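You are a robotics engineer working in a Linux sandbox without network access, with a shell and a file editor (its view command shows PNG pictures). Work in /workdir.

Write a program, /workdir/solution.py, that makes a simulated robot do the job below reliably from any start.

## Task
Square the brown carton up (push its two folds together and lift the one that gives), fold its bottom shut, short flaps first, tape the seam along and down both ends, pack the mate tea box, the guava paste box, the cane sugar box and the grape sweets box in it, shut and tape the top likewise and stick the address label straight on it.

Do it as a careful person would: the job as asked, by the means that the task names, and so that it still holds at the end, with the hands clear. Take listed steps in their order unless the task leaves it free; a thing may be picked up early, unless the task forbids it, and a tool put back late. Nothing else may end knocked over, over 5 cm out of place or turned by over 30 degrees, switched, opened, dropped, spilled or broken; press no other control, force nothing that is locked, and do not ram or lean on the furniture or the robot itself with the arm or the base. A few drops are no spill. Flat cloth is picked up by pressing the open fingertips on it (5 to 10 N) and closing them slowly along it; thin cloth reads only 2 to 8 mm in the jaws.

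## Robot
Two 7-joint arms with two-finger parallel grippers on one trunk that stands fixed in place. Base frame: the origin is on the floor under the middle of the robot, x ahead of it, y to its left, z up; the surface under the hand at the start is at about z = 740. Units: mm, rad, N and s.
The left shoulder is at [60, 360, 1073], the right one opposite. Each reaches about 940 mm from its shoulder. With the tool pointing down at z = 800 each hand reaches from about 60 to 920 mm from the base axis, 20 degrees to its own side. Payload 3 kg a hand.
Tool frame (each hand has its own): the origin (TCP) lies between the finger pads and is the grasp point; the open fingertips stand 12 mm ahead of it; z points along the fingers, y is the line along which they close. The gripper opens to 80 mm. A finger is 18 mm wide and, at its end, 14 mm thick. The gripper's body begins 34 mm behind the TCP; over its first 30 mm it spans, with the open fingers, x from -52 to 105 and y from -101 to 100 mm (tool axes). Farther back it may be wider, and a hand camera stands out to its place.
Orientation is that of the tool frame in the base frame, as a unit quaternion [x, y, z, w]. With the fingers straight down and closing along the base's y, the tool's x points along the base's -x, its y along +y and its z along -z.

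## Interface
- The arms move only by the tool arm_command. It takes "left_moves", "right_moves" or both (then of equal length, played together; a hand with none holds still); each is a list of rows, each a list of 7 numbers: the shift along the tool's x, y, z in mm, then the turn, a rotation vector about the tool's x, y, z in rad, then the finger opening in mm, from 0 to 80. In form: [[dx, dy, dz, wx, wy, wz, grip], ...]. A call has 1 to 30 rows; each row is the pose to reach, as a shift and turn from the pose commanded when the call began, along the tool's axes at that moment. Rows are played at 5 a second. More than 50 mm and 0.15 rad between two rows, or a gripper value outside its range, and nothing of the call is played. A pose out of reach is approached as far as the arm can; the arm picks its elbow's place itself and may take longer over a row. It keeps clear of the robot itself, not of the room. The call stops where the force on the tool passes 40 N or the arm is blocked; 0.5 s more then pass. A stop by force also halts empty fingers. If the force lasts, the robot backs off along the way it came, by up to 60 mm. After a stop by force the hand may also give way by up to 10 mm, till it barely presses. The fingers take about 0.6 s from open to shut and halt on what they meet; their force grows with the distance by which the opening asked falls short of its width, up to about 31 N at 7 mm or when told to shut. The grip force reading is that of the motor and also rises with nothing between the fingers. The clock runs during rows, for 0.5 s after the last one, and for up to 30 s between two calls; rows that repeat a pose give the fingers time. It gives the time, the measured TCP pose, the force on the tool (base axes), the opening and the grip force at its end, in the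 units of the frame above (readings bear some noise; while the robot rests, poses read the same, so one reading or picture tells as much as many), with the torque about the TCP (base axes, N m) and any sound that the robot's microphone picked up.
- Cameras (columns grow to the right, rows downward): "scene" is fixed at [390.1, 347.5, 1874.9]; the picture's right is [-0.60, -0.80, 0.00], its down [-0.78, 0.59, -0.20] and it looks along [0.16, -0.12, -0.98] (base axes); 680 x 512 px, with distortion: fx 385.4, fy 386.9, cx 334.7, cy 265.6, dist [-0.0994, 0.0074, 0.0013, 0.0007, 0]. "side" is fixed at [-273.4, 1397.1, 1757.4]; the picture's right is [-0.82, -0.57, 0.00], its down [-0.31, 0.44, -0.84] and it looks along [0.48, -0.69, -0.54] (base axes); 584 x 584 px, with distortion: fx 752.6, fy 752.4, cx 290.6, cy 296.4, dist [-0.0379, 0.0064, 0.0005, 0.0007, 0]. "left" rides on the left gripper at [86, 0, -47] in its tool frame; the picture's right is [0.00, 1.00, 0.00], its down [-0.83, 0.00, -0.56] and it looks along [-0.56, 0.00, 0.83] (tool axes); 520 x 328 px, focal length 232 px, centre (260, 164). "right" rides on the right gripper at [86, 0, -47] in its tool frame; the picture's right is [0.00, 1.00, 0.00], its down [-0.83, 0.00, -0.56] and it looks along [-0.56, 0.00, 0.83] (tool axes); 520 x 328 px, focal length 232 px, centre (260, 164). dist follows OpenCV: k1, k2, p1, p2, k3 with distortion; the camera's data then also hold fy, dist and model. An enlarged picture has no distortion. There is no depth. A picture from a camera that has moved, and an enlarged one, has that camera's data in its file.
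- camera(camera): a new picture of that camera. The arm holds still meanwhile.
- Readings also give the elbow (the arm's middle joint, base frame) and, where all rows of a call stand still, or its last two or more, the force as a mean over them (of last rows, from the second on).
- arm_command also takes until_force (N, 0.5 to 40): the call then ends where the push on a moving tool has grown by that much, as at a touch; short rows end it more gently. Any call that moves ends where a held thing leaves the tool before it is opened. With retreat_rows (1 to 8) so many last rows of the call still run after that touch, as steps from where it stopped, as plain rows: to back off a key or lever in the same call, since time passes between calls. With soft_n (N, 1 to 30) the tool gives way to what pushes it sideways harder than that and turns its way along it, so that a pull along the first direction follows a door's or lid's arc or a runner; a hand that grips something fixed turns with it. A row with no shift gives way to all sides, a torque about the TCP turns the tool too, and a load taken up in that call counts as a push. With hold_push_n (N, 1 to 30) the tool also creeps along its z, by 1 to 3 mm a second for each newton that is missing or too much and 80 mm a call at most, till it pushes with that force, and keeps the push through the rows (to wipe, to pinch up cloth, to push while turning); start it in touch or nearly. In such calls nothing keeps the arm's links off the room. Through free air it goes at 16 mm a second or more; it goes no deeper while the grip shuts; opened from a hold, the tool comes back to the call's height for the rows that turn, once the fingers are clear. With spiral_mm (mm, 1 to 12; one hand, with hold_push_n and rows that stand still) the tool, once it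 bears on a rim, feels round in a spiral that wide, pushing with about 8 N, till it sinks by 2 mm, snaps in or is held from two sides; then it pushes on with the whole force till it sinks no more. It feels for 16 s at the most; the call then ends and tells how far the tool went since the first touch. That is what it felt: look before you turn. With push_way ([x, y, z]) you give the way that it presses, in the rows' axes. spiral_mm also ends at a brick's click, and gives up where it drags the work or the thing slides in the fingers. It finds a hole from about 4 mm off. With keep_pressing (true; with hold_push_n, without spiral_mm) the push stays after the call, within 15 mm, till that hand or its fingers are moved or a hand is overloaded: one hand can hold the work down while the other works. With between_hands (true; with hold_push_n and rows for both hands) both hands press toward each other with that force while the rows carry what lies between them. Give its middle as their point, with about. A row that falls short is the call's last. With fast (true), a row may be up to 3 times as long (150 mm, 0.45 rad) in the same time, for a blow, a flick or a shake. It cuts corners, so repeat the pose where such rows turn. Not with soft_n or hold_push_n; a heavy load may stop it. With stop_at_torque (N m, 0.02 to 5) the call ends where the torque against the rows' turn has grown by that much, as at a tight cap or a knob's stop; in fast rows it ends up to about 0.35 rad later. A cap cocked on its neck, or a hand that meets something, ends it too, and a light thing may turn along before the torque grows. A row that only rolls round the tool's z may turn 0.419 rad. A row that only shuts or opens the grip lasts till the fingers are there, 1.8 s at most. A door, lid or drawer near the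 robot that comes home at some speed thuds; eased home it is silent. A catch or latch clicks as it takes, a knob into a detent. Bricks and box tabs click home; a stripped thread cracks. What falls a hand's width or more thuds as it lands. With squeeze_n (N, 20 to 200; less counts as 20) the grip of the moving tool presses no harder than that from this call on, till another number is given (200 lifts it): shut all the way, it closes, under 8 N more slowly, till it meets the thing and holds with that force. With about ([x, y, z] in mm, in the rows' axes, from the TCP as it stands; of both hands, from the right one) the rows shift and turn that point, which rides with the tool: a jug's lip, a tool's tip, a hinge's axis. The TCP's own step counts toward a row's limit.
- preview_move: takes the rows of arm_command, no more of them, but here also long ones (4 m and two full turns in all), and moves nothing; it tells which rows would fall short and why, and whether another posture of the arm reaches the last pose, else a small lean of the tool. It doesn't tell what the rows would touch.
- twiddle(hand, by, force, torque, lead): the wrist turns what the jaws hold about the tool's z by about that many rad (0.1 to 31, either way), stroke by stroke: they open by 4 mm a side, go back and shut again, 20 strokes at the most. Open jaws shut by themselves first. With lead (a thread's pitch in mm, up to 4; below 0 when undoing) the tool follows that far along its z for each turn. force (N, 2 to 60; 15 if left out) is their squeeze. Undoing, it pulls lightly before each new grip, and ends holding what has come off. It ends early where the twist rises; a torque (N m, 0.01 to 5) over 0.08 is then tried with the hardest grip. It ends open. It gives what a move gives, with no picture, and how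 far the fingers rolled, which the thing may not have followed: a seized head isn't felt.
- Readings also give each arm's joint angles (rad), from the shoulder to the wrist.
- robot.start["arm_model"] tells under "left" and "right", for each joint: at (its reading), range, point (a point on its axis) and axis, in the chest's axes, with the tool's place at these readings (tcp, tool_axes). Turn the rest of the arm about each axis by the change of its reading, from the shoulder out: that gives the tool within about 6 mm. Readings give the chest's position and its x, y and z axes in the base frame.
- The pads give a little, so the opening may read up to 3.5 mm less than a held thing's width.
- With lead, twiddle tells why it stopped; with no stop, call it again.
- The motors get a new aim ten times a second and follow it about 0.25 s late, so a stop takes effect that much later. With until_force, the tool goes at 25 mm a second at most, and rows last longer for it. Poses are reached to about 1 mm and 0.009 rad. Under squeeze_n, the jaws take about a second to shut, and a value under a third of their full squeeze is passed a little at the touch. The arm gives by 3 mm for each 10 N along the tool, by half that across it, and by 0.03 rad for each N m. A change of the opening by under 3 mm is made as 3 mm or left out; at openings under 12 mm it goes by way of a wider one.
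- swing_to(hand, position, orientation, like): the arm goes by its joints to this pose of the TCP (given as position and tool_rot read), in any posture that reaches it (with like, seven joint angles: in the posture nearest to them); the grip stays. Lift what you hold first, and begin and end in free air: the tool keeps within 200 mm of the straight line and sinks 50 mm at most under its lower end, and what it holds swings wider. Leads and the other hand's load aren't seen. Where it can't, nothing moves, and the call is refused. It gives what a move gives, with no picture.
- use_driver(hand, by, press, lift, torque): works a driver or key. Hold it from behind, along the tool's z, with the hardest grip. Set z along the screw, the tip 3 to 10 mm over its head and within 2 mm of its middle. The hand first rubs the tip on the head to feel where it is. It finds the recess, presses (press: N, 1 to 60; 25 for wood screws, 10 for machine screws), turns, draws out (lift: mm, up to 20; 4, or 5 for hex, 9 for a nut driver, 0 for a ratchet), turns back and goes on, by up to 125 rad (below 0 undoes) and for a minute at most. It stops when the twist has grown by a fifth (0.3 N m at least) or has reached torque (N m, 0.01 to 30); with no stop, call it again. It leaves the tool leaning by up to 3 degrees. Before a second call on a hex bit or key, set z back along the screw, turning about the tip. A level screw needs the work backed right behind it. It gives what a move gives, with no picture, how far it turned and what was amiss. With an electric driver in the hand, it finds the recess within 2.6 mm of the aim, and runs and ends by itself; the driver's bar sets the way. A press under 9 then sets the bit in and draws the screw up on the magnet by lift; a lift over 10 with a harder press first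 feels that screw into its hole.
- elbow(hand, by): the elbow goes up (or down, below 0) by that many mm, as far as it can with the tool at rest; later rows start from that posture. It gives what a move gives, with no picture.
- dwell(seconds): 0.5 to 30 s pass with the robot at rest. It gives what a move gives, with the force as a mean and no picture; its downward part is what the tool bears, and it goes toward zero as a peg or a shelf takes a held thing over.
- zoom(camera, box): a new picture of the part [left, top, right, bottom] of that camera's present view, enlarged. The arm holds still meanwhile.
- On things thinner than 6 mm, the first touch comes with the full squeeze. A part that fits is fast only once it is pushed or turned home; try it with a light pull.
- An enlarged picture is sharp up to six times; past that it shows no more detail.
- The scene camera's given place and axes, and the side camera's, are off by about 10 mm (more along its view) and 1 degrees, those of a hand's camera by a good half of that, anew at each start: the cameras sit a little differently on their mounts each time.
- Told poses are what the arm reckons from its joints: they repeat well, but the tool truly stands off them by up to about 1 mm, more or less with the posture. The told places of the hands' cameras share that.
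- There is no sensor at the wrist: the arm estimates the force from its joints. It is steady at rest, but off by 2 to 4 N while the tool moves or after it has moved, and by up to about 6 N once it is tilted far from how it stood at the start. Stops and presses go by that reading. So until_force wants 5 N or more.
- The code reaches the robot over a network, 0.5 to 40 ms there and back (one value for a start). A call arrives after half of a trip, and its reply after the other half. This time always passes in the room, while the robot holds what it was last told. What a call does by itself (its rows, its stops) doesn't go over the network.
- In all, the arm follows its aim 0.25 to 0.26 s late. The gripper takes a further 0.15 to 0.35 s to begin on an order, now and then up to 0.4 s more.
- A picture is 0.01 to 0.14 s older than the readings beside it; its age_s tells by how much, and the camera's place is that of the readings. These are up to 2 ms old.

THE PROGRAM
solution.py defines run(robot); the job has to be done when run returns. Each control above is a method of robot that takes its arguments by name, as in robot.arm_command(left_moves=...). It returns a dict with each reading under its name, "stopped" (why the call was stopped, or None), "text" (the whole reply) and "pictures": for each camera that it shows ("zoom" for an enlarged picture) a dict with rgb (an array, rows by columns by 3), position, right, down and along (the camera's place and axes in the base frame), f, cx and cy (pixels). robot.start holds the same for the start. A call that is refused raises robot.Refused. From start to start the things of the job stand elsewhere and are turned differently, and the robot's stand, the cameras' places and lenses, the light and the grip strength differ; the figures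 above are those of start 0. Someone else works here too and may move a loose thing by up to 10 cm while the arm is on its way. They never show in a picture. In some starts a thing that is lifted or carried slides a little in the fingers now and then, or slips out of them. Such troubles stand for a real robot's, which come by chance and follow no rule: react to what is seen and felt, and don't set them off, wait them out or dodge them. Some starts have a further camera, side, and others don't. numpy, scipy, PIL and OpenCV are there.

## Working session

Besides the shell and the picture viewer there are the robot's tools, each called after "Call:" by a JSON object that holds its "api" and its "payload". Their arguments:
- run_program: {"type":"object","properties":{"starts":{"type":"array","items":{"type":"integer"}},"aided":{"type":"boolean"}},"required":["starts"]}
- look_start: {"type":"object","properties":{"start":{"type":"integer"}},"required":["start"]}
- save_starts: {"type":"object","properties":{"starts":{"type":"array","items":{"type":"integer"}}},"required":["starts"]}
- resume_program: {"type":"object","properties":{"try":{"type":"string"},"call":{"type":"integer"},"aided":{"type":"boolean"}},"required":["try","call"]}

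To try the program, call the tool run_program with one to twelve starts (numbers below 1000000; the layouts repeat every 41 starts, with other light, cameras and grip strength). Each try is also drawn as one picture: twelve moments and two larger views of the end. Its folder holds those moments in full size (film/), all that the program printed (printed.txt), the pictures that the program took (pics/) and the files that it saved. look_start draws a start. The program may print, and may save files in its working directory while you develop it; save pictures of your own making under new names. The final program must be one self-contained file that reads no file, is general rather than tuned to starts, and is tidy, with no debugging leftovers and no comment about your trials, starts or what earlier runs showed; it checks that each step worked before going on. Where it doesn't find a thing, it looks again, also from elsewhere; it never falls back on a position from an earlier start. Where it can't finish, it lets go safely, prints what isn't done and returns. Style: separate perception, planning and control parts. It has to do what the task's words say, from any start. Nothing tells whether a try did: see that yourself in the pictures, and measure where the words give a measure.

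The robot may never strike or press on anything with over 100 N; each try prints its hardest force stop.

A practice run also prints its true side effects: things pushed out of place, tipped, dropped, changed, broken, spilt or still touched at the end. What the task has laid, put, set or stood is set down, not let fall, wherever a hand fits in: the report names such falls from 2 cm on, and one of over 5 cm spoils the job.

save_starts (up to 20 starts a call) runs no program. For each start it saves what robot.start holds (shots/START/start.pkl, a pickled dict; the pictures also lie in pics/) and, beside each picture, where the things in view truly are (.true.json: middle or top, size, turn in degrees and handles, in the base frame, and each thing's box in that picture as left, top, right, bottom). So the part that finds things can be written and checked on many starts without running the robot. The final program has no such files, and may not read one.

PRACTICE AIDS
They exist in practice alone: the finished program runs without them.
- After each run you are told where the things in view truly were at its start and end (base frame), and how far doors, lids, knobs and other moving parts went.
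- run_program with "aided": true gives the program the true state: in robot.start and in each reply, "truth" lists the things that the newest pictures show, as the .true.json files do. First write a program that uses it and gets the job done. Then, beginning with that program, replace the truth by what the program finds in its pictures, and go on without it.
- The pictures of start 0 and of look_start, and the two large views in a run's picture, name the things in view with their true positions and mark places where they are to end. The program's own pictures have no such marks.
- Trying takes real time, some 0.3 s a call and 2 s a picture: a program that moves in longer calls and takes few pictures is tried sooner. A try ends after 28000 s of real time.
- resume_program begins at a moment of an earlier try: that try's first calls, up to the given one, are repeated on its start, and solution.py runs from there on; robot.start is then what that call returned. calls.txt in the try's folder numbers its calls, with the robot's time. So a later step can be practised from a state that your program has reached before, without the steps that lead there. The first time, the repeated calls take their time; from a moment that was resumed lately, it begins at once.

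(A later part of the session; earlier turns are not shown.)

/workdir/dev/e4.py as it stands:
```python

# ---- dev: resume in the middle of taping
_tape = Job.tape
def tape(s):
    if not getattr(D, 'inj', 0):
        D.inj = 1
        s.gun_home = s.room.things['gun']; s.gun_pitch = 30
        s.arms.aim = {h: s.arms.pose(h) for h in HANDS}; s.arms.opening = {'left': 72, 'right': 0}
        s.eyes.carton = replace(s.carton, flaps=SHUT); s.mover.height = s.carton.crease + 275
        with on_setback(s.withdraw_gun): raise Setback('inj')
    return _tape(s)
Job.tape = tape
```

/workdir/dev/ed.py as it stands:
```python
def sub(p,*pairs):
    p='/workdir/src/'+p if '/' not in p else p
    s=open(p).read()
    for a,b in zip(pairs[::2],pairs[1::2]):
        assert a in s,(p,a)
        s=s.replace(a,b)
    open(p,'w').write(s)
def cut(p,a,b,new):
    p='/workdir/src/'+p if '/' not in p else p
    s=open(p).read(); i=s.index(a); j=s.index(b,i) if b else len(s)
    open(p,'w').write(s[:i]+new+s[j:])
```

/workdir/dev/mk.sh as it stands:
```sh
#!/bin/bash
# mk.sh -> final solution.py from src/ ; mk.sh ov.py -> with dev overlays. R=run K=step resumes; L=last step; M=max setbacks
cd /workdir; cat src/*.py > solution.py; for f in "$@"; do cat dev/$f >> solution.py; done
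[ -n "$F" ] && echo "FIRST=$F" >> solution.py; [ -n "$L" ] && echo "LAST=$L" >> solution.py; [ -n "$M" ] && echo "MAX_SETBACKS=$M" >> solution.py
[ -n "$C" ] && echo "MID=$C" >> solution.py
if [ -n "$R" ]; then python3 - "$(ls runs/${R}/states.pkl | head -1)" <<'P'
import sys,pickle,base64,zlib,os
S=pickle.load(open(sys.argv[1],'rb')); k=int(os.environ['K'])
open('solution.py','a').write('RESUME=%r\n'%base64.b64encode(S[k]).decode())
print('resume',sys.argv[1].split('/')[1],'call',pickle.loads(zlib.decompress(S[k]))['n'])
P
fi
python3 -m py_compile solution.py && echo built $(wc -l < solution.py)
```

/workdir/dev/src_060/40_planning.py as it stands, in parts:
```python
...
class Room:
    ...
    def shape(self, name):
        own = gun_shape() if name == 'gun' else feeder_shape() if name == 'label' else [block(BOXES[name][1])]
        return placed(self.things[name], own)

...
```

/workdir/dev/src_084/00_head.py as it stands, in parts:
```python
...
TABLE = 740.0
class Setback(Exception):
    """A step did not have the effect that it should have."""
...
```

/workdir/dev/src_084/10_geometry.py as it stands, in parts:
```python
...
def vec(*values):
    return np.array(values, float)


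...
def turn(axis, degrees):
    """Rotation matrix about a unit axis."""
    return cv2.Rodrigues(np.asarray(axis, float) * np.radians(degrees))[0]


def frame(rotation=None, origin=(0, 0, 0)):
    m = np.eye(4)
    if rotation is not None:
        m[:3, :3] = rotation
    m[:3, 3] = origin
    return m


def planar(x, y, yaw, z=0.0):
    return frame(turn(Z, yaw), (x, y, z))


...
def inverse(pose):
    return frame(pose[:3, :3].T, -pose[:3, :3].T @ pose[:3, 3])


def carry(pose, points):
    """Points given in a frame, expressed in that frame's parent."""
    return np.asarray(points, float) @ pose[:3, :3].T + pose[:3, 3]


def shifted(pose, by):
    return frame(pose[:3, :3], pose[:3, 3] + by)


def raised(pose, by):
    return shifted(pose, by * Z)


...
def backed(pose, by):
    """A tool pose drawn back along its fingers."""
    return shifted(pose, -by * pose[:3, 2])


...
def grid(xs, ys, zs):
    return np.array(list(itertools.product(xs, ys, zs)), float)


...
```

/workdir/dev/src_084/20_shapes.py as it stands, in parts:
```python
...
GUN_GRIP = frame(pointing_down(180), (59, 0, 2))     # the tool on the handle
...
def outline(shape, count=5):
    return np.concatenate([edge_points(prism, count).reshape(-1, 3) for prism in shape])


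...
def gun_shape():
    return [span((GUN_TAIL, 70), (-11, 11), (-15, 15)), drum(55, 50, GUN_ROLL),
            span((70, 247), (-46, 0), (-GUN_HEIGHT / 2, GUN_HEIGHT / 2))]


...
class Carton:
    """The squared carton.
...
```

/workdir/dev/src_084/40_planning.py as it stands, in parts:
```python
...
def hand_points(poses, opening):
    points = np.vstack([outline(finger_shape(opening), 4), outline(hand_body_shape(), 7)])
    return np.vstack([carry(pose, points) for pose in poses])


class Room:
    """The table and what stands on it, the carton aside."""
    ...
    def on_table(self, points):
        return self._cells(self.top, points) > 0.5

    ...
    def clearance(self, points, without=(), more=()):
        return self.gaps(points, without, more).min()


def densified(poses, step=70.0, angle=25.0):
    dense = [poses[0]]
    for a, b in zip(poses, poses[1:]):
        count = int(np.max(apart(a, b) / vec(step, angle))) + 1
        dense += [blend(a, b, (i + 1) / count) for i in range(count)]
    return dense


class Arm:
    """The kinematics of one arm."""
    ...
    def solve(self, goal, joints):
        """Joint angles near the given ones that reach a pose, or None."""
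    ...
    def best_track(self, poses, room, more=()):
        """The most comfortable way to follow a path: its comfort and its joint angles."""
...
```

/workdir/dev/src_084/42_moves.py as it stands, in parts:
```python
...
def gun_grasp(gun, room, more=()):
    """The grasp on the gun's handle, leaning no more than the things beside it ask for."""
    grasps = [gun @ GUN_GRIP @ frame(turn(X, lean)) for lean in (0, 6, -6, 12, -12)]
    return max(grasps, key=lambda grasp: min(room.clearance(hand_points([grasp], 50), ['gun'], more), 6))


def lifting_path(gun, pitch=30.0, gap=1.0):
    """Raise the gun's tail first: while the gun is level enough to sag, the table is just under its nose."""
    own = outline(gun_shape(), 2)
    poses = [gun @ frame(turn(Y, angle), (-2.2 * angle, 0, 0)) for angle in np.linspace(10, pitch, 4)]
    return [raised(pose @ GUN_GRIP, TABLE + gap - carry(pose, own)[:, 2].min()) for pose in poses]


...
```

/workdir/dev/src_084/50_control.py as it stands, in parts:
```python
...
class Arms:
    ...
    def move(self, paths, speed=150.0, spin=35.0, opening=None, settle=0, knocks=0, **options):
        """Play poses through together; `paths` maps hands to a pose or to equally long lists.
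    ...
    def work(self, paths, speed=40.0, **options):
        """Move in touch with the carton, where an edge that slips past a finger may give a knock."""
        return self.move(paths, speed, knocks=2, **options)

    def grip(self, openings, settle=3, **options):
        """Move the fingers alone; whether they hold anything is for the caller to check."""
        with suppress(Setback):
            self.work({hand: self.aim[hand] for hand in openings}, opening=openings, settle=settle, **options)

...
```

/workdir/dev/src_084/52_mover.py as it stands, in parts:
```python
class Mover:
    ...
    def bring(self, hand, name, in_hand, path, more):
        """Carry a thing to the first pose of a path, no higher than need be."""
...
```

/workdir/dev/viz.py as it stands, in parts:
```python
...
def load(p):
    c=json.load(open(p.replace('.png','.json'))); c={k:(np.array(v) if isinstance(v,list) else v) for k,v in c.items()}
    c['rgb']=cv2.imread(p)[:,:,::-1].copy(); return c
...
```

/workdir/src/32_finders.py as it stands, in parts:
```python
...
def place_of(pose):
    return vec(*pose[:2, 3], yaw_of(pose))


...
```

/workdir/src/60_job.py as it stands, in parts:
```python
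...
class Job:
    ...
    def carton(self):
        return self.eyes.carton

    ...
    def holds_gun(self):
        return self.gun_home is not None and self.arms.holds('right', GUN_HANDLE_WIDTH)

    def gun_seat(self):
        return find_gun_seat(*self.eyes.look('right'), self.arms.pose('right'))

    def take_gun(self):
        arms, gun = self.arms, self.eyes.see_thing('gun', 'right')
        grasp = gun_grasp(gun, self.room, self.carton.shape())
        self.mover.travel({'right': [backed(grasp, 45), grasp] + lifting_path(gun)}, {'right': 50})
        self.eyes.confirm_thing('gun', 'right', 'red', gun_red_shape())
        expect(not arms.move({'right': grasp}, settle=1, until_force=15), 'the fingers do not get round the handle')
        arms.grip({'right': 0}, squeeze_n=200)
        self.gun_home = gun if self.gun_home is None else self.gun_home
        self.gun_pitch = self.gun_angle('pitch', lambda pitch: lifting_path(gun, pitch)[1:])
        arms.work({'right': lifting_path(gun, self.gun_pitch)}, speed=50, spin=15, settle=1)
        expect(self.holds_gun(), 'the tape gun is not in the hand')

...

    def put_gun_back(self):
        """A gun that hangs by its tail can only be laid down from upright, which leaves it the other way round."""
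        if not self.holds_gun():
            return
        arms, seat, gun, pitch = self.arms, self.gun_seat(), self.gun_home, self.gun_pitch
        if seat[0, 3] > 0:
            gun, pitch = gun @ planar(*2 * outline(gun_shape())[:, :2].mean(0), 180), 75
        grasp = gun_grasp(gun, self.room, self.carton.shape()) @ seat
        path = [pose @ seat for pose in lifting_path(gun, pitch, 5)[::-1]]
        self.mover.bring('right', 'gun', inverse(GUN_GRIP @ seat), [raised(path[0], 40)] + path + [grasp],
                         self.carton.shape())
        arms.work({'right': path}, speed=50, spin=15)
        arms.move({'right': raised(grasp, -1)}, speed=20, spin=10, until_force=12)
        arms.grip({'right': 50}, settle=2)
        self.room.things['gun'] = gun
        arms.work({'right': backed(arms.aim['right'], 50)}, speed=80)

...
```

```bash
cd /workdir; sed -n '/^class Room/,/^class Arm/p' src/40_planning.py | head -90; cat > dev/t37.py <<'E'
exec(open('/workdir/dev/ld.py').read())
import os
from multiprocessing import Pool
runs={}
for d in sorted(glob.glob('/workdir/runs/0[78]*_start*/states.pkl')):
    n=int(d.split('_start')[1].split('/')[0])
    if 4 in pickle.load(open(d,'rb')): runs[n%41]=d.split('/')[3]+'/'
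def lp(gun,pitch,gap,k):
    own = outline(gun_shape(), 2)
    poses = [gun @ frame(turn(Y, angle), (k*angle, 0, 0)) for angle in np.linspace(10, pitch, 4)]
    return [raised(pose @ GUN_GRIP, TABLE + gap - carry(pose, own)[:, 2].min()) for pose in poses]
def search(home,seat,room,c,arm):
    own=outline(gun_shape(),12); mid=outline(gun_shape())[:, :2].mean(0)
    cands=sorted(itertools.product(range(-180,61,30),range(-180,181,30),range(90,271,15)),key=lambda q:np.hypot(q[0],q[1])+1.0*abs(q[2]-180))
    n=0
    for dx,dy,h in cands:
        gun=shifted(home@planar(*mid,h)@planar(*-mid,0),(dx,dy,0))
        pts=carry(gun,own)
        if not room.on_table(pts).all() or room.clearance(pts,['gun'],c.shape())<12: continue
        g0=gun_grasp(gun,room,c.shape()); grasp=g0@seat
        if arm.solve(grasp,vec(0.2,0.6,0,1.5,0,1,-2.4)) is None and arm.solve(grasp,vec(0.2,0.6,0,1.5,0,1,-0.8)) is None: continue
        for k in (0,-2.2):
            path=[p@seat for p in lp(gun,75,5,k)[::-1]]
            full=[raised(path[0],40)]+path+[grasp]
            if room.clearance(hand_points(densified(full)+[g0],50),['gun'],c.shape())<3: continue
            n+=1
            com,tr=arm.best_track(full,room,c.shape())
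            if com>0.1: return '%d %d %d k%.0f %.2f n%d'%(dx,dy,h,k,com,n)
    return 'NONE n%d'%n
def one(item):
    k,run=item
    S=pickle.loads(zlib.decompress(pickle.load(open('/workdir/runs/%sstates.pkl'%run,'rb'))[4]))
    room=Room(); vars(room).update(S['room']); m=S['model']
    arm=Arm(m['arm_model']['right'],frame(np.transpose(m['chest axes']),m['chest position']),-1); c=Carton(**S['carton'])
    home=room.things['gun']; t=time.time()
    out='%2d %s lab %s '%(k,place_of(home),place_of(room.things['label']))
    for slide in (45,105):
        out+=' | '+search(home,frame(origin=(slide,0,0)),room,c,arm)
    return out+' %.0fs'%(time.time()-t)
with Pool(8) as p:
    for o in p.map(one,sorted(runs.items())): print(o)
E
time python3 dev/t37.py
```

```text
class Room:
    """The table and what stands on it, the carton aside."""

    CELL = 5.0

    def __init__(self):
        self.things = {}
        self.top = self.relief = None

    def shapes(self, without=()):
        return [prism for name, pose in self.things.items() if name not in without
                for prism in placed(pose, own_shape(name))]

    def _cells(self, image, points):
        return lookup(image.astype(np.float32), (points[:, 1::-1] - AREA[::-1, 0]) / self.CELL)

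    def on_table(self, points):
        return self._cells(self.top, points) > 0.5

    def gaps(self, points, without=(), more=()):
        gaps = distance_to(self.shapes(without) + list(more), points)
        if self.relief is not None:
            relief = self._cells(cv2.dilate(self.relief, np.ones((3, 3))), points)
            gaps = np.minimum(gaps, np.where(relief > 1, 0.6 * (points[:, 2] - TABLE - relief), np.inf))
        return gaps

    def clearance(self, points, without=(), more=()):
        return self.gaps(points, without, more).min()


def densified(poses, step=70.0, angle=25.0):
    dense = [poses[0]]
    for a, b in zip(poses, poses[1:]):
        count = int(np.max(apart(a, b) / vec(step, angle))) + 1
        dense += [blend(a, b, (i + 1) / count) for i in range(count)]
    return dense


class Arm:
 0 [ 522.5 -242.8    4.7] lab [ 565.5 -369.6   -0. ]  | 0 0 180 k-2 0.11 n2 | 0 0 180 k-2 0.23 n2 1s
 1 [ 622.3 -244.6    5. ] lab [ 665.2 -371.6   -0.1]  | -30 0 165 k0 0.32 n17 | -60 0 180 k-2 0.29 n2 8s
 2 [ 584.3 -401.9   14.4] lab [ 653.8 -550.1  -21.3]  | 0 0 180 k-2 0.30 n2 | 0 0 195 k0 0.15 n1 1s
 3 [ 661.8 -216.6    5.3] lab [ 678.  -381.8  -23.7]  | -30 -30 165 k0 0.27 n7 | -90 -30 180 k-2 0.17 n2 13s
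 4 [ 590.4 -235.3   11.7] lab [ 509.  -388.6  -11.4]  | 0 0 165 k0 0.38 n3 | -30 0 180 k-2 0.23 n2 2s
 5 [ 622.  -344.     5.2] lab [ 665.3 -470.3    0.1]  | 0 0 195 k0 0.17 n5 | -30 0 195 k-2 0.20 n2 3s
 6 [ 637.5 -267.     1.9] lab [ 609.5 -445.4   -2.7]  | 0 0 165 k0 0.22 n3 | -60 0 180 k-2 0.13 n2 5s
 7 [ 511.3 -380.5    5.7] lab [ 678.6 -529.3  -11.8]  | 0 0 180 k-2 0.14 n2 | 0 0 180 k0 0.13 n1 1s
 8 [ 600.6 -340.9   -0.1] lab [ 634.7 -483.5    6.3]  | 0 0 180 k0 0.10 n1 | -30 0 180 k0 0.13 n1 1s
 9 [ 521.6 -294.4    5. ] lab [ 564.7 -421.3   -0.1]  | 0 0 180 k-2 0.12 n2 | 0 0 180 k0 0.17 n1 1s
10 [ 598.2 -373.8   -5.4] lab [ 608.8 -551.1   23.4]  | 0 0 180 k0 0.12 n1 | -30 0 180 k0 0.15 n1 1s
11 [ 581.3 -235.8   -4. ] lab [ 540.7 -404.5  -38.4]  | 0 0 180 k-2 0.37 n2 | 0 0 165 k0 0.26 n1 1s
12 [ 573.4 -223.4   -8.3] lab [ 523.5 -397.7  -19.1]  | 0 0 180 k0 0.41 n1 | 0 0 180 k0 0.22 n1 1s
13 [ 569.7 -353.4    7.9] lab [ 655.4 -493.3  -28.3]  | 0 0 180 k-2 0.24 n2 | 0 0 180 k0 0.15 n1 1s
14 [ 622.4 -245.5    4.9] lab [ 665.2 -371.9   -0.1]  | -30 0 165 k0 0.37 n17 | -60 0 180 k-2 0.21 n2 8s
15 [ 522.4 -344.5    5. ] lab [ 564.5 -471.1   -0.3]  | 0 0 180 k-2 0.17 n2 | 0 0 180 k0 0.15 n1 1s
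16 [ 616.8 -350.3   17.8] lab [ 560.8 -522.2   25.5]  | 0 0 195 k0 0.15 n5 | 0 0 210 k0 0.13 n1 2s
17 [ 606.4 -232.1   -2.6] lab [ 548.1 -380.7  -13.4]  | 0 0 165 k0 0.39 n3 | -30 -30 180 k-2 0.19 n2 2s
18 [ 522.1 -394.1    5.1] lab [ 565.4 -520.9    0.2]  | 0 0 180 k-2 0.16 n2 | 0 0 180 k0 0.13 n1 1s
19 [ 637.1 -325.3   13.7] lab [ 501.5 -483.3    0.3]  | -30 0 180 k-2 0.12 n8 | -30 -30 195 k0 0.11 n3 6s
21 [ 507.5 -353.4    0.3] lab [ 529.8 -499.4   12.3]  | 0 0 180 k-2 0.18 n2 | 0 0 165 k0 0.40 n1 1s
22 [ 538.4 -374.9   14.4] lab [ 601.  -541.5  -21.3]  | 0 0 180 k-2 0.20 n2 | 0 0 180 k0 0.16 n1 1s
23 [ 569.1 -280.7    1.5] lab [ 657.7 -459.5  -34.7]  | 0 0 180 k-2 0.30 n2 | 0 0 180 k-2 0.38 n2 1s
24 [ 522.6 -243.1    5.1] lab [ 565.6 -369.6    0.1]  | 0 0 180 k-2 0.11 n2 | 0 0 180 k-2 0.23 n2 1s
25 [ 558.2 -327.5   18.2] lab [ 629.3 -498.7   20.5]  | 0 0 180 k-2 0.17 n2 | 0 0 195 k0 0.26 n1 1s
26 [ 673.8 -192.6    3.7] lab [ 770.3 -413.4   17.2]  | -60 0 165 k0 0.34 n7 | 0 30 105 k0 0.11 n1 12s
27 [ 602.6 -170.    22.8] lab [ 603.8 -333.7    4.2]  | -30 -30 165 k-2 0.10 n18 | -30 -30 150 k0 0.11 n3 9s
28 [ 571.9 -358.9    5.3] lab [ 593.1 -566.3  -10.4]  | 0 0 180 k-2 0.25 n2 | 0 0 165 k-2 0.38 n2 1s
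29 [ 575.3 -315.9   -2.8] lab [ 576.8 -477.7   -5.5]  | 0 0 180 k-2 0.31 n2 | 0 0 180 k-2 0.36 n2 1s
30 [ 522.5 -244.6    4.8] lab [ 565.3 -371.1   -0.2]  | 0 0 180 k-2 0.11 n2 | 0 0 180 k-2 0.23 n2 1s
31 [ 732.4 -261.5    6.1] lab [ 686.6 -471.8   12.1]  | -90 -30 165 k0 0.13 n10 | -30 30 90 k0 0.32 n2 20s
32 [ 627.8 -201.6    8.7] lab [ 688.7 -407.1   16.2]  | -30 -30 180 k0 0.13 n11 | -60 -30 165 k0 0.31 n5 3s
33 [ 522.1 -244.     5. ] lab [ 565.  -370.5   -0.2]  | 0 0 180 k-2 0.10 n2 | 0 0 180 k-2 0.23 n2 1s
34 [ 640.4 -317.    -8.2] lab [ 581.4 -509.7    7.7]  | 0 0 165 k0 0.34 n3 | -60 0 180 k-2 0.28 n2 4s
35 [ 564.3 -324.4    7.5] lab [ 706.7 -495.9  -21.6]  | 0 0 165 k-2 0.29 n2 | 0 0 210 k-2 0.14 n2 2s
36 [ 601.6 -204.5   12.7] lab [ 503.  -375.4   -3.4]  | 0 0 165 k0 0.37 n3 | -30 -30 165 k0 0.19 n1 3s
37 [ 582.  -321.8   16. ] lab [ 724.7 -505.5   -9. ]  | 0 0 180 k-2 0.27 n2 | 0 0 180 k0 0.16 n1 1s
38 [ 601.7 -214.3   15. ] lab [ 545.3 -389.6    8.2]  | 0 0 165 k0 0.25 n3 | -30 -30 180 k-2 0.14 n2 3s
39 [ 617.5 -347.8   -0. ] lab [ 736.  -493.7   -6.9]  | 0 0 195 k0 0.11 n5 | -30 30 165 k0 0.15 n5 5s
40 [ 692.4 -243.3    5.1] lab [ 644.6 -430.4   -9.8]  | -60 -30 180 k0 0.11 n3 | -30 -30 105 k0 0.45 n1 8s
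real	0m28.559s
user	0m49.591s
sys	0m0.091s
```

```bash
cd /workdir; python3 - <<'E'
exec(open('dev/ed.py').read())
sub('42_moves.py','''    own = outline(gun_shape(), 2)
    poses = [gun @ frame(turn(Y, angle), (-2.2 * angle, 0, 0)) for angle in np.linspace(10, pitch, 4)]
    return [raised(pose @ GUN_GRIP, TABLE + gap - carry(pose, own)[:, 2].min()) for pose in poses]
''','''    own, drawn = outline(gun_shape(), 2), 2.2 if gun[0, 0] > 0.3 else 0
    poses = [gun @ frame(turn(Y, angle), (-drawn * angle, 0, 0)) for angle in np.linspace(10, pitch, 4)]
    return [raised(pose @ GUN_GRIP, TABLE + gap - carry(pose, own)[:, 2].min()) for pose in poses]


def lowering_path(gun, pitch, seat, room, carton):
    """The way down for a hand that holds the gun at `seat`."""
    path = lifting_path(gun, pitch, 5)[::-1] + [gun_grasp(gun, room, carton.shape())]
    return [pose @ seat for pose in [raised(path[0], 40)] + path]


def plan_gun_rest(home, seat, room, carton, arm):
    """A place near its home for a gun that hangs by its tail, and the way there: from upright, nose to the robot."""
    own = outline(gun_shape(), 12)
    middle = (own.min(0) + own.max(0))[:2] / 2
    changes = grid(range(-180, 61, 30), range(-180, 181, 30), range(-90, 91, 15))
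    for dx, dy, yaw in sorted(changes, key=np.linalg.norm):
        gun = shifted(home @ planar(*middle, 180 + yaw) @ planar(*-middle, 0), (dx, dy, 0))
        if room.on_table(carry(gun, own)).all() and room.clearance(carry(gun, own), ['gun'], carton.shape()) > 12:
            path = lowering_path(gun, 75, seat, room, carton)
            hand = hand_points(densified(path) + [path[-1] @ inverse(seat)], 50)
            if (room.clearance(hand, ['gun'], carton.shape()) > 3
                    and arm.best_track(path, room, carton.shape())[0] > 0.1):
                return gun, path
    raise Setback('there is no place to lay the tape gun down')
''')
cut('60_job.py','    def put_gun_back(self):','        arms.grip({\'right\': 50}, settle=2)\n        self.room','''    def put_gun_back(self):
        if not self.holds_gun():
            return
        arms, seat, gun = self.arms, self.gun_seat(), self.gun_home
        if seat[0, 3] > 0:
            gun, path = plan_gun_rest(gun, seat, self.room, self.carton, self.mover.models['right'])
        else:
            path = lowering_path(gun, self.gun_pitch, seat, self.room, self.carton)
        self.mover.bring('right', 'gun', inverse(GUN_GRIP @ seat), path, self.carton.shape())
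        arms.work({'right': path[1:-1]}, speed=50, spin=15)
        arms.move({'right': raised(path[-1], -1)}, speed=20, spin=10, until_force=12)
''')
E
sed -n '/def put_gun_back/,/def withdraw_gun/p' src/60_job.py
cat > dev/t37.py <<'E'
exec(open('/workdir/dev/ld.py').read())
from multiprocessing import Pool
runs={}
for d in sorted(glob.glob('/workdir/runs/0[78]*_start*/states.pkl')):
    n=int(d.split('_start')[1].split('/')[0])
    if 4 in pickle.load(open(d,'rb')): runs[n%41]=d.split('/')[3]+'/'
def one(item):
    k,run=item
    S=pickle.loads(zlib.decompress(pickle.load(open('/workdir/runs/%sstates.pkl'%run,'rb'))[4]))
    room=Room(); vars(room).update(S['room']); m=S['model']
    arm=Arm(m['arm_model']['right'],frame(np.transpose(m['chest axes']),m['chest position']),-1); c=Carton(**S['carton'])
    home=room.things['gun']; out='%2d'%k
    for slide in (45,105):
        t=time.process_time()
        try:
            g,p=plan_gun_rest(home,frame(origin=(slide,0,0)),room,c,arm)
            gr=gun_grasp(g,room,c.shape())
            out+=' | %s pick %.2f'%(np.round(place_of(g)),arm.best_track([backed(gr,45),gr]+lifting_path(g,50),room,c.shape())[0])
        except Setback: out+=' | NONE'
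        out+=' %.0fs'%(time.process_time()-t)
    return out
with Pool(4) as p:
    for o in p.map(one,sorted(runs.items())): print(o)
E
time python3 dev/t37.py
```

```text
    def put_gun_back(self):
        if not self.holds_gun():
            return
        arms, seat, gun = self.arms, self.gun_seat(), self.gun_home
        if seat[0, 3] > 0:
            gun, path = plan_gun_rest(gun, seat, self.room, self.carton, self.mover.models['right'])
        else:
            path = lowering_path(gun, self.gun_pitch, seat, self.room, self.carton)
        self.mover.bring('right', 'gun', inverse(GUN_GRIP @ seat), path, self.carton.shape())
        arms.work({'right': path[1:-1]}, speed=50, spin=15)
        arms.move({'right': raised(path[-1], -1)}, speed=20, spin=10, until_force=12)
        arms.grip({'right': 50}, settle=2)
        self.room.things['gun'] = gun
        arms.work({'right': backed(arms.aim['right'], 50)}, speed=80)

    def withdraw_gun(self):
 0 | [ 709. -217.  170.] pick 0.13 0s | [ 709. -217.  170.] pick 0.13 0s
 1 | [ 809. -218.  170.] pick 0.03 0s | [ 779. -218.  170.] pick 0.01 0s
 2 | [ 743. -301. -151.] pick 0.36 0s | [ 757. -322. -166.] pick 0.25 0s
 3 | [ 848. -189.  170.] pick 0.07 0s | [ 788. -189.  170.] pick 0.09 2s
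 4 | [ 773. -187.  177.] pick 0.08 0s | [ 773. -187.  177.] pick 0.08 0s
 5 | [ 795. -269. -160.] pick 0.34 0s | [ 805. -292. -175.] pick 0.29 0s
 6 | [ 825. -251.  167.] pick 0.34 0s | [ 795. -251.  167.] pick 0.33 1s
 7 | [ 665. -376.  156.] pick 0.16 1s | [ 694. -327. -174.] pick -inf 0s
 8 | [ 788. -306.  180.] pick 0.27 0s | [ 788. -306.  180.] pick 0.27 0s
 9 | [ 705. -292.  155.] pick 0.26 0s | [ 705. -243. -175.] pick -inf 0s
10 | [ 788. -357.  175.] pick 0.27 0s | [ 788. -357.  175.] pick 0.27 0s
11 | [ 770. -239.  161.] pick 0.26 0s | [ 770. -239.  161.] pick 0.26 0s
12 | [ 764. -216.  172.] pick 0.15 0s | [ 764. -216.  172.] pick 0.15 0s
13 | [ 753. -342.  158.] pick 0.32 0s | [ 750. -293. -172.] pick 0.20 0s
14 | [ 809. -219.  170.] pick 0.06 0s | [ 779. -219.  170.] pick 0.07 1s
15 | [ 706. -342.  155.] pick 0.21 0s | [ 706. -293. -175.] pick -inf 0s
16 | [ 770. -240. -147.] pick 0.37 0s | [ 784. -260. -162.] pick 0.29 0s
17 | [ 795. -231.  162.] pick 0.15 0s | [ 795. -231.  162.] pick 0.15 0s
18 | [ 706. -392.  155.] pick 0.19 0s | [ 705. -343. -175.] pick -inf 0s
19 | [ 797. -226. -151.] pick 0.41 0s | [ 780. -247. -166.] pick 0.26 0s
21 | [ 691. -367.  150.] pick 0.24 0s | [ 694. -317. -180.] pick -inf 0s
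22 | [ 698. -274. -151.] pick 0.28 0s | [ 711. -295. -166.] pick 0.18 0s
23 | [ 757. -266.  167.] pick 0.27 0s | [ 757. -266.  167.] pick 0.27 0s
24 | [ 709. -216.  170.] pick 0.13 0s | [ 709. -216.  170.] pick 0.13 0s
25 | [ 710. -216. -147.] pick 0.30 0s | [ 725. -236. -162.] pick 0.19 0s
26 | [ 831. -200.  169.] pick 0.30 1s | [ 813. -252.  109.] pick 0.02 4s
27 | [ 777. -172.  173.] pick 0.14 1s | [ 777. -172.  173.] pick 0.14 1s
28 | [ 756. -356.  155.] pick 0.34 0s | [ 745. -284. -160.] pick 0.26 0s
29 | [ 764. -315.  162.] pick 0.30 0s | [ 764. -315.  162.] pick 0.30 0s
30 | [ 709. -219.  170.] pick 0.13 0s | [ 709. -219.  170.] pick 0.13 0s
31 | [ 855. -207. -174.] pick 0.40 4s | [ 843. -315.  111.] pick 0.14 9s
32 | [ 812. -163.  174.] pick 0.04 0s | [ 782. -163.  174.] pick 0.06 1s
33 | [ 709. -217.  170.] pick 0.11 0s | [ 709. -217.  170.] pick 0.11 0s
34 | [ 828. -334.  157.] pick 0.36 0s | [ 820. -357.  142.] pick 0.35 0s
35 | [ 748. -314.  158.] pick 0.32 0s | [ 715. -265. -172.] pick -inf 0s
36 | [ 776. -129. -167.] pick 0.09 0s | [ 783. -153.  178.] pick 0.16 0s
37 | [ 738. -216. -149.] pick 0.32 0s | [ 752. -237. -164.] pick 0.22 0s
38 | [ 751. -156.  180.] pick 0.02 0s | [ 781. -156.  180.] pick 0.06 0s
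39 | [ 801. -362.  150.] pick 0.33 0s | [ 805. -313.  180.] pick 0.29 0s
40 | [ 849. -216.  170.] pick 0.32 1s | [ 833. -299.  110.] pick 0.24 7s
real	0m27.111s
user	0m48.454s
sys	0m0.076s
```

```bash
cd /workdir; python3 - <<'E'
exec(open('dev/ed.py').read())
sub('42_moves.py','def lifting_path(gun, pitch=30.0, gap=1.0):','def lifting_path(gun, pitch=30.0, gap=1.0, drawn=2.2):',
'    own, drawn = outline(gun_shape(), 2), 2.2 if gun[0, 0] > 0.3 else 0\n','    own = outline(gun_shape(), 2)\n',
'''def lowering_path(gun, pitch, seat, room, carton):
    """The way down for a hand that holds the gun at `seat`."""
    path = lifting_path(gun, pitch, 5)[::-1] + [gun_grasp(gun, room, carton.shape())]
    return [pose @ seat for pose in [raised(path[0], 40)] + path]
''','''def lowering_path(grasp, lifting, seat):
    """The way back down for a hand that has come to hold the gun at `seat`."""
    return [pose @ seat for pose in [raised(lifting[-1], 40), *lifting[::-1], grasp]]
''','''            path = lowering_path(gun, 75, seat, room, carton)
            hand = hand_points(densified(path) + [path[-1] @ inverse(seat)], 50)
            if (room.clearance(hand, ['gun'], carton.shape()) > 3
                    and arm.best_track(path, room, carton.shape())[0] > 0.1):
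                return gun, path
''','''            grasp = gun_grasp(gun, room, carton.shape())
            down, up = lowering_path(grasp, lifting_path(gun, 75, 5, 0), seat), [grasp] + lifting_path(gun)
            if (room.clearance(hand_points(densified(down + up), 50), ['gun'], carton.shape()) > 3
                    and all(arm.best_track(path, room, carton.shape())[0] > 0.1 for path in (down, up))):
                return gun, down
''')
sub('60_job.py','''            path = lowering_path(gun, self.gun_pitch, seat, self.room, self.carton)
''','''            grasp = gun_grasp(gun, self.room, self.carton.shape())
            path = lowering_path(grasp, lifting_path(gun, self.gun_pitch, 5), seat)
''')
E
sed -i 's/lifting_path(g,50)/lifting_path(g)/' dev/t37.py; python3 dev/t37.py | awk '{print}' | cut -c1-100 | grep -E "NONE|inf| [3-9]s|[0-9][0-9]s"; R=085_start1001 K=4 L=5 M=5 dev/mk.sh ov.py e4.py
```

```text
 3 | [ 848. -189.  170.] pick 0.15 0s | [ 788. -189.  170.] pick 0.22 3s
26 | [ 831. -200.  169.] pick 0.40 1s | [ 813. -252.  109.] pick 0.40 5s
31 | [ 855. -207. -174.] pick 0.41 5s | [ 843. -315.  111.] pick 0.40 10s
40 | [ 849. -216.  170.] pick 0.39 1s | [ 833. -299.  110.] pick 0.40 7s
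resume 085_start1001 call 102
built 2586
```

Call:
{"api": "resume_program", "payload": {"try": "084_start1001", "call": 132, "aided": true}}

```text
start 1001: the program ran to its end; ended at 357 s after 93 calls; force stops 1, the hardest at 41 N; side effects: none; picture: runs/091_start1001/film.png
truly, at the start (base frame, mm): brown carton middle [583.0, 137.0, 742.0], turned -69.0 degrees; mate tea box middle [472.0, 337.0, 759.0], turned -120.0 degrees; brown carton inside top [532.0, 117.0, 818.0], turned -69.0 degrees; guava paste box middle [569.0, 475.0, 757.0], turned -3.0 degrees; cane sugar box middle [706.0, 371.0, 755.0], turned -81.0 degrees; grape sweets box middle [587.0, 372.0, 756.0], turned -127.0 degrees; address label middle [547.0, -380.0, 815.0], turned -103.0 degrees; brown carton back wall middle [638.0, -3.0, 751.0], turned to 178.0 degrees (shut 90.0, open 0.0); brown carton back top flap middle [730.0, 33.0, 751.0], turned to 0.0 degrees (shut 90.0, open 0.0); brown carton back bottom flap middle [546.0, -39.0, 751.0], turned to 0.0 degrees (shut 90.0, open 0.0); red tape gun middle [699.0, -218.0, 769.0], turned -3.0 degrees; brown carton front top flap middle [675.0, 173.0, 742.0], turned to 0.0 degrees (shut 90.0, open 0.0); brown carton left wall middle [571.0, 170.0, 748.0], turned to 2.0 degrees (shut 90.0, open 0.0); brown carton front bottom flap middle [491.0, 101.0, 742.0], turned to 0.0 degrees (shut 90.0, open 0.0); brown carton left top flap middle [659.0, 204.0, 748.0], turned to 0.0 degrees (shut 90.0, open 0.0); brown carton left bottom flap middle [482.0, 135.0, 748.0], turned to 0.0 degrees (shut 90.0, open 0.0)
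truly, at the end (base frame, mm): brown carton middle [502.0, 21.0, 876.0], turned -92.0 degrees; mate tea box middle [472.0, 337.0, 759.0], turned -120.0 degrees; brown carton inside top [579.0, 18.0, 931.0], turned -92.0 degrees; guava paste box middle [569.0, 475.0, 757.0], turned -3.0 degrees; cane sugar box middle [706.0, 371.0, 755.0], turned -81.0 degrees; grape sweets box middle [587.0, 372.0, 756.0], turned -127.0 degrees; address label middle [547.0, -380.0, 815.0], turned -103.0 degrees; table football ball middle [498.0, 578.0, 763.0], turned -174.0 degrees; small wooden dish middle [501.0, 583.0, 754.0], turned -88.0 degrees; label feeder middle [572.0, -386.0, 777.0], turned -103.0 degrees
truly, parts that move: brown carton back wall turns from 90 (shut) to 0 (open) degrees: 178 at the start, 92.4 to 178 on the way, 92.4 at the end; brown carton back top flap turns from 90 (shut) to 0 (open) degrees: 0 at the start, 0 to 2.4 on the way, 2.3 at the end; brown carton back bottom flap turns from 90 (shut) to 0 (open) degrees: 0 at the start, 0 to 90.5 on the way, 90.4 at the end; brown carton front top flap turns from 90 (shut) to 0 (open) degrees: 0 at the start, -0.4 to 0.9 on the way, 0.5 at the end; brown carton left wall turns from 90 (shut) to 0 (open) degrees: 2 at the start, 2 to 87.6 on the way, 87.6 at the end; brown carton front bottom flap turns from 90 (shut) to 0 (open) degrees: 0 at the start, 0 to 90.4 on the way, 90.4 at the end; brown carton left top flap turns from 90 (shut) to 0 (open) degrees: 0 at the start, 0 to 0 on the way, 0 at the end; brown carton left bottom flap turns from 90 (shut) to 0 (open) degrees: 0 at the start, 0 to 91.4 on the way, 91.2 at the end
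taping the bottom: inj
Done.
```

```bash
cd /workdir; grep -E "gun|bring|seat|locate|is_taped" runs/091_start1001/log.txt | sed 's/| C.*GUN/GUN/; s/| C.*//' | cut -c1-170 | head -50; grep -n "camera" runs/084_start1009/calls.txt | sed -n '70,100p' | tr '\n' ' '; ls runs/084_start1009/pics/*.png | xargs -n1 basename | tr '\n' ' ' | cut -c1000-1700
```

```text
#104 197s withdraw_gun/release_carton L[ 581   81 1023] F[ 1.4 -1.5  1. ] w72 GUN droop -4 dx 46 dz -1 f30
#108 205s on_setback/withdraw_gun R[ 574 -129 1215] F[ 0.6  2.7 -0.9] w22 GUN droop -3 dx 48 dz -1 f30 heard: snap, rip
   seat [49.  0.  0.] 0.0
#112 212s put_gun_back/bring R[ 791 -232 1020] F[ 1.6  2.7 -0.9] w22 q[ 0.4  0.4 -0.2  1.8 -2.1  0.6 -0.7] GUN droop -3 dx 48 dz -1 f30 heard: snap
#113 218s empty_hands/put_gun_back R[ 784 -233  816] F[ 1.2  0.3 -0.8] w22 GUN droop 2 dx 47 dz -0 f30
#114 221s empty_hands/put_gun_back R[ 784 -234  771] F[-1.1 -2.4  2. ] w22 GUN droop -1 dx 48 dz -0 f30
#115 223s put_gun_back/grip R[ 784 -234  771] F[ 0.  -1.  -0.9] w50 
#116 224s empty_hands/put_gun_back R[ 784 -234  818] F[ 1.   1.5 -1.2] w50 
   is_taped -> False
   locate red [ 793.3 -237.2  162.4] score 0.84 sup 0.94 red tape gun err[-1.7 -0.2] 0.4
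#135 242s take_gun/travel R[ 737 -219 1130] F[-0.7 -1.   0.1] w50 q[-0.2  0.5  0.6  1.3 -0.3  1.4 -2.5] 
#136 244s take_gun/travel R[ 738 -219  816] F[-0.1 -0.7  1.1] w50 q[-0.2  0.8  0.4  1.6 -0.4  0.8 -2.4] 
   locate red [ 797.1 -237.1  162.4] score 0.00 sup 0.83 red tape gun err[ 2.1 -0.1] 0.4
#138 246s tape/take_gun R[ 737 -219  771] F[ 0.5  0.4 -0.8] w50 
#139 248s take_gun/grip R[ 738 -219  771] F[2.2 0.3 1.3] w22 GUN droop -0 dx -1 dz 0 f30
#140 252s tape/take_gun R[ 807 -241  861] F[ 0.1  1.9 -3.3] w22 GUN droop -1 dx 1 dz -0 f30
#142 258s lay_tape/bring R[ 568 -258 1050] F[0.8 2.5 0.6] w22 q[ 0.5 -0.2 -0.2  2.7 -2.8  1.   0.3] GUN droop -1 dx 0 dz 0 f30
   seat [0. 0. 0.] 1.5
   seat [0. 0. 0.] 1.6
   seat [0. 0. 0.] 1.2
   seat [0. 0. 0.] -0.3
#178 332s put_gun_back/bring R[ 628 -236 1081] F[-0.2  1.  -3.4] w22 q[ 0.5  0.2 -0.1  1.8 -0.7  1.5 -0.4] GUN droop -1 dx 1 dz 0 f30
#179 338s put_gun_back/bring R[ 593 -232  905] F[-0.4 -1.2 -4. ] w22 q[ 0.3  0.5 -0.1  1.8  0.2  1.4  0.1] GUN droop -1 dx 1 dz 0 f30
#180 341s tape/put_gun_back R[ 644 -234  808] F[-2.5 -2.  -2.3] w22 GUN droop -1 dx 0 dz 1 f30
#181 344s tape/put_gun_back R[ 666 -234  771] F[-1.2  1.3  0. ] w22 GUN droop -0 dx 1 dz 1 f30
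#182 345s put_gun_back/grip R[ 666 -234  769] F[-1.5  0.7  1.8] w50 
#183 346s tape/put_gun_back R[ 666 -234  819] F[0.4 0.4 0.2] w50 
   is_taped -> True
== 5 putting the tape gun back (after call 189)
   locate red [ 609.8 -232.7   -2.7] score 0.84 sup 0.99 red tape gun err[ 1.8 -0.7] 0.3
338:338 515.5 s camera 356:356 544.2 s camera 357:357 544.2 s camera 363:363 551.4 s camera 364:364 551.4 s camera 369:369 557.6 s camera 370:370 557.7 s camera 379:379 582.1 s camera 380:380 582.1 s camera 385:385 587.2 s camera 386:386 587.2 s camera 394:394 606.5 s camera 395:395 606.5 s camera 403:403 614.5 s camera 406:406 616.4 s camera 410:410 621.6 s camera 417:417 640.0 s camera 424:424 651.7 s camera 439:439 684.4 s camera 440:440 684.5 s camera 448:448 695.9 s camera 451:451 698.5 s camera 455:455 705.5 s camera 469:469 727.0 s camera 470:470 727.0 s camera 478:478 738.2 s camera 481:481 740.0 s camera 485:485 746.3 s camera 492:492 763.7 s camera 494:494 765.3 s camera 515:515 812.8 s camera 402_left.png 403_right.png 410_left.png 411_right.png 416_left.png 417_right.png 427_left.png 428_right.png 433_left.png 434_right.png 443_left.png 444_right.png 452_right.png 455_right.png 459_right.png 467_right.png 474_right.png 493_left.png 494_right.png 502_right.png 505_right.png 510_right.png 524_left.png 525_right.png 533_right.png 537_right.png 541_right.png 548_right.png 550_right.png 572_right.png 582_right.png 594_left.png 595_right.png 598_right.png 601_right.png 608_right.png 613_right.png 638_left.png 651_left.png 652_right.png 
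```

```bash
cd /workdir; M=9 dev/mk.sh ov.py
```

```text
built 2572
```

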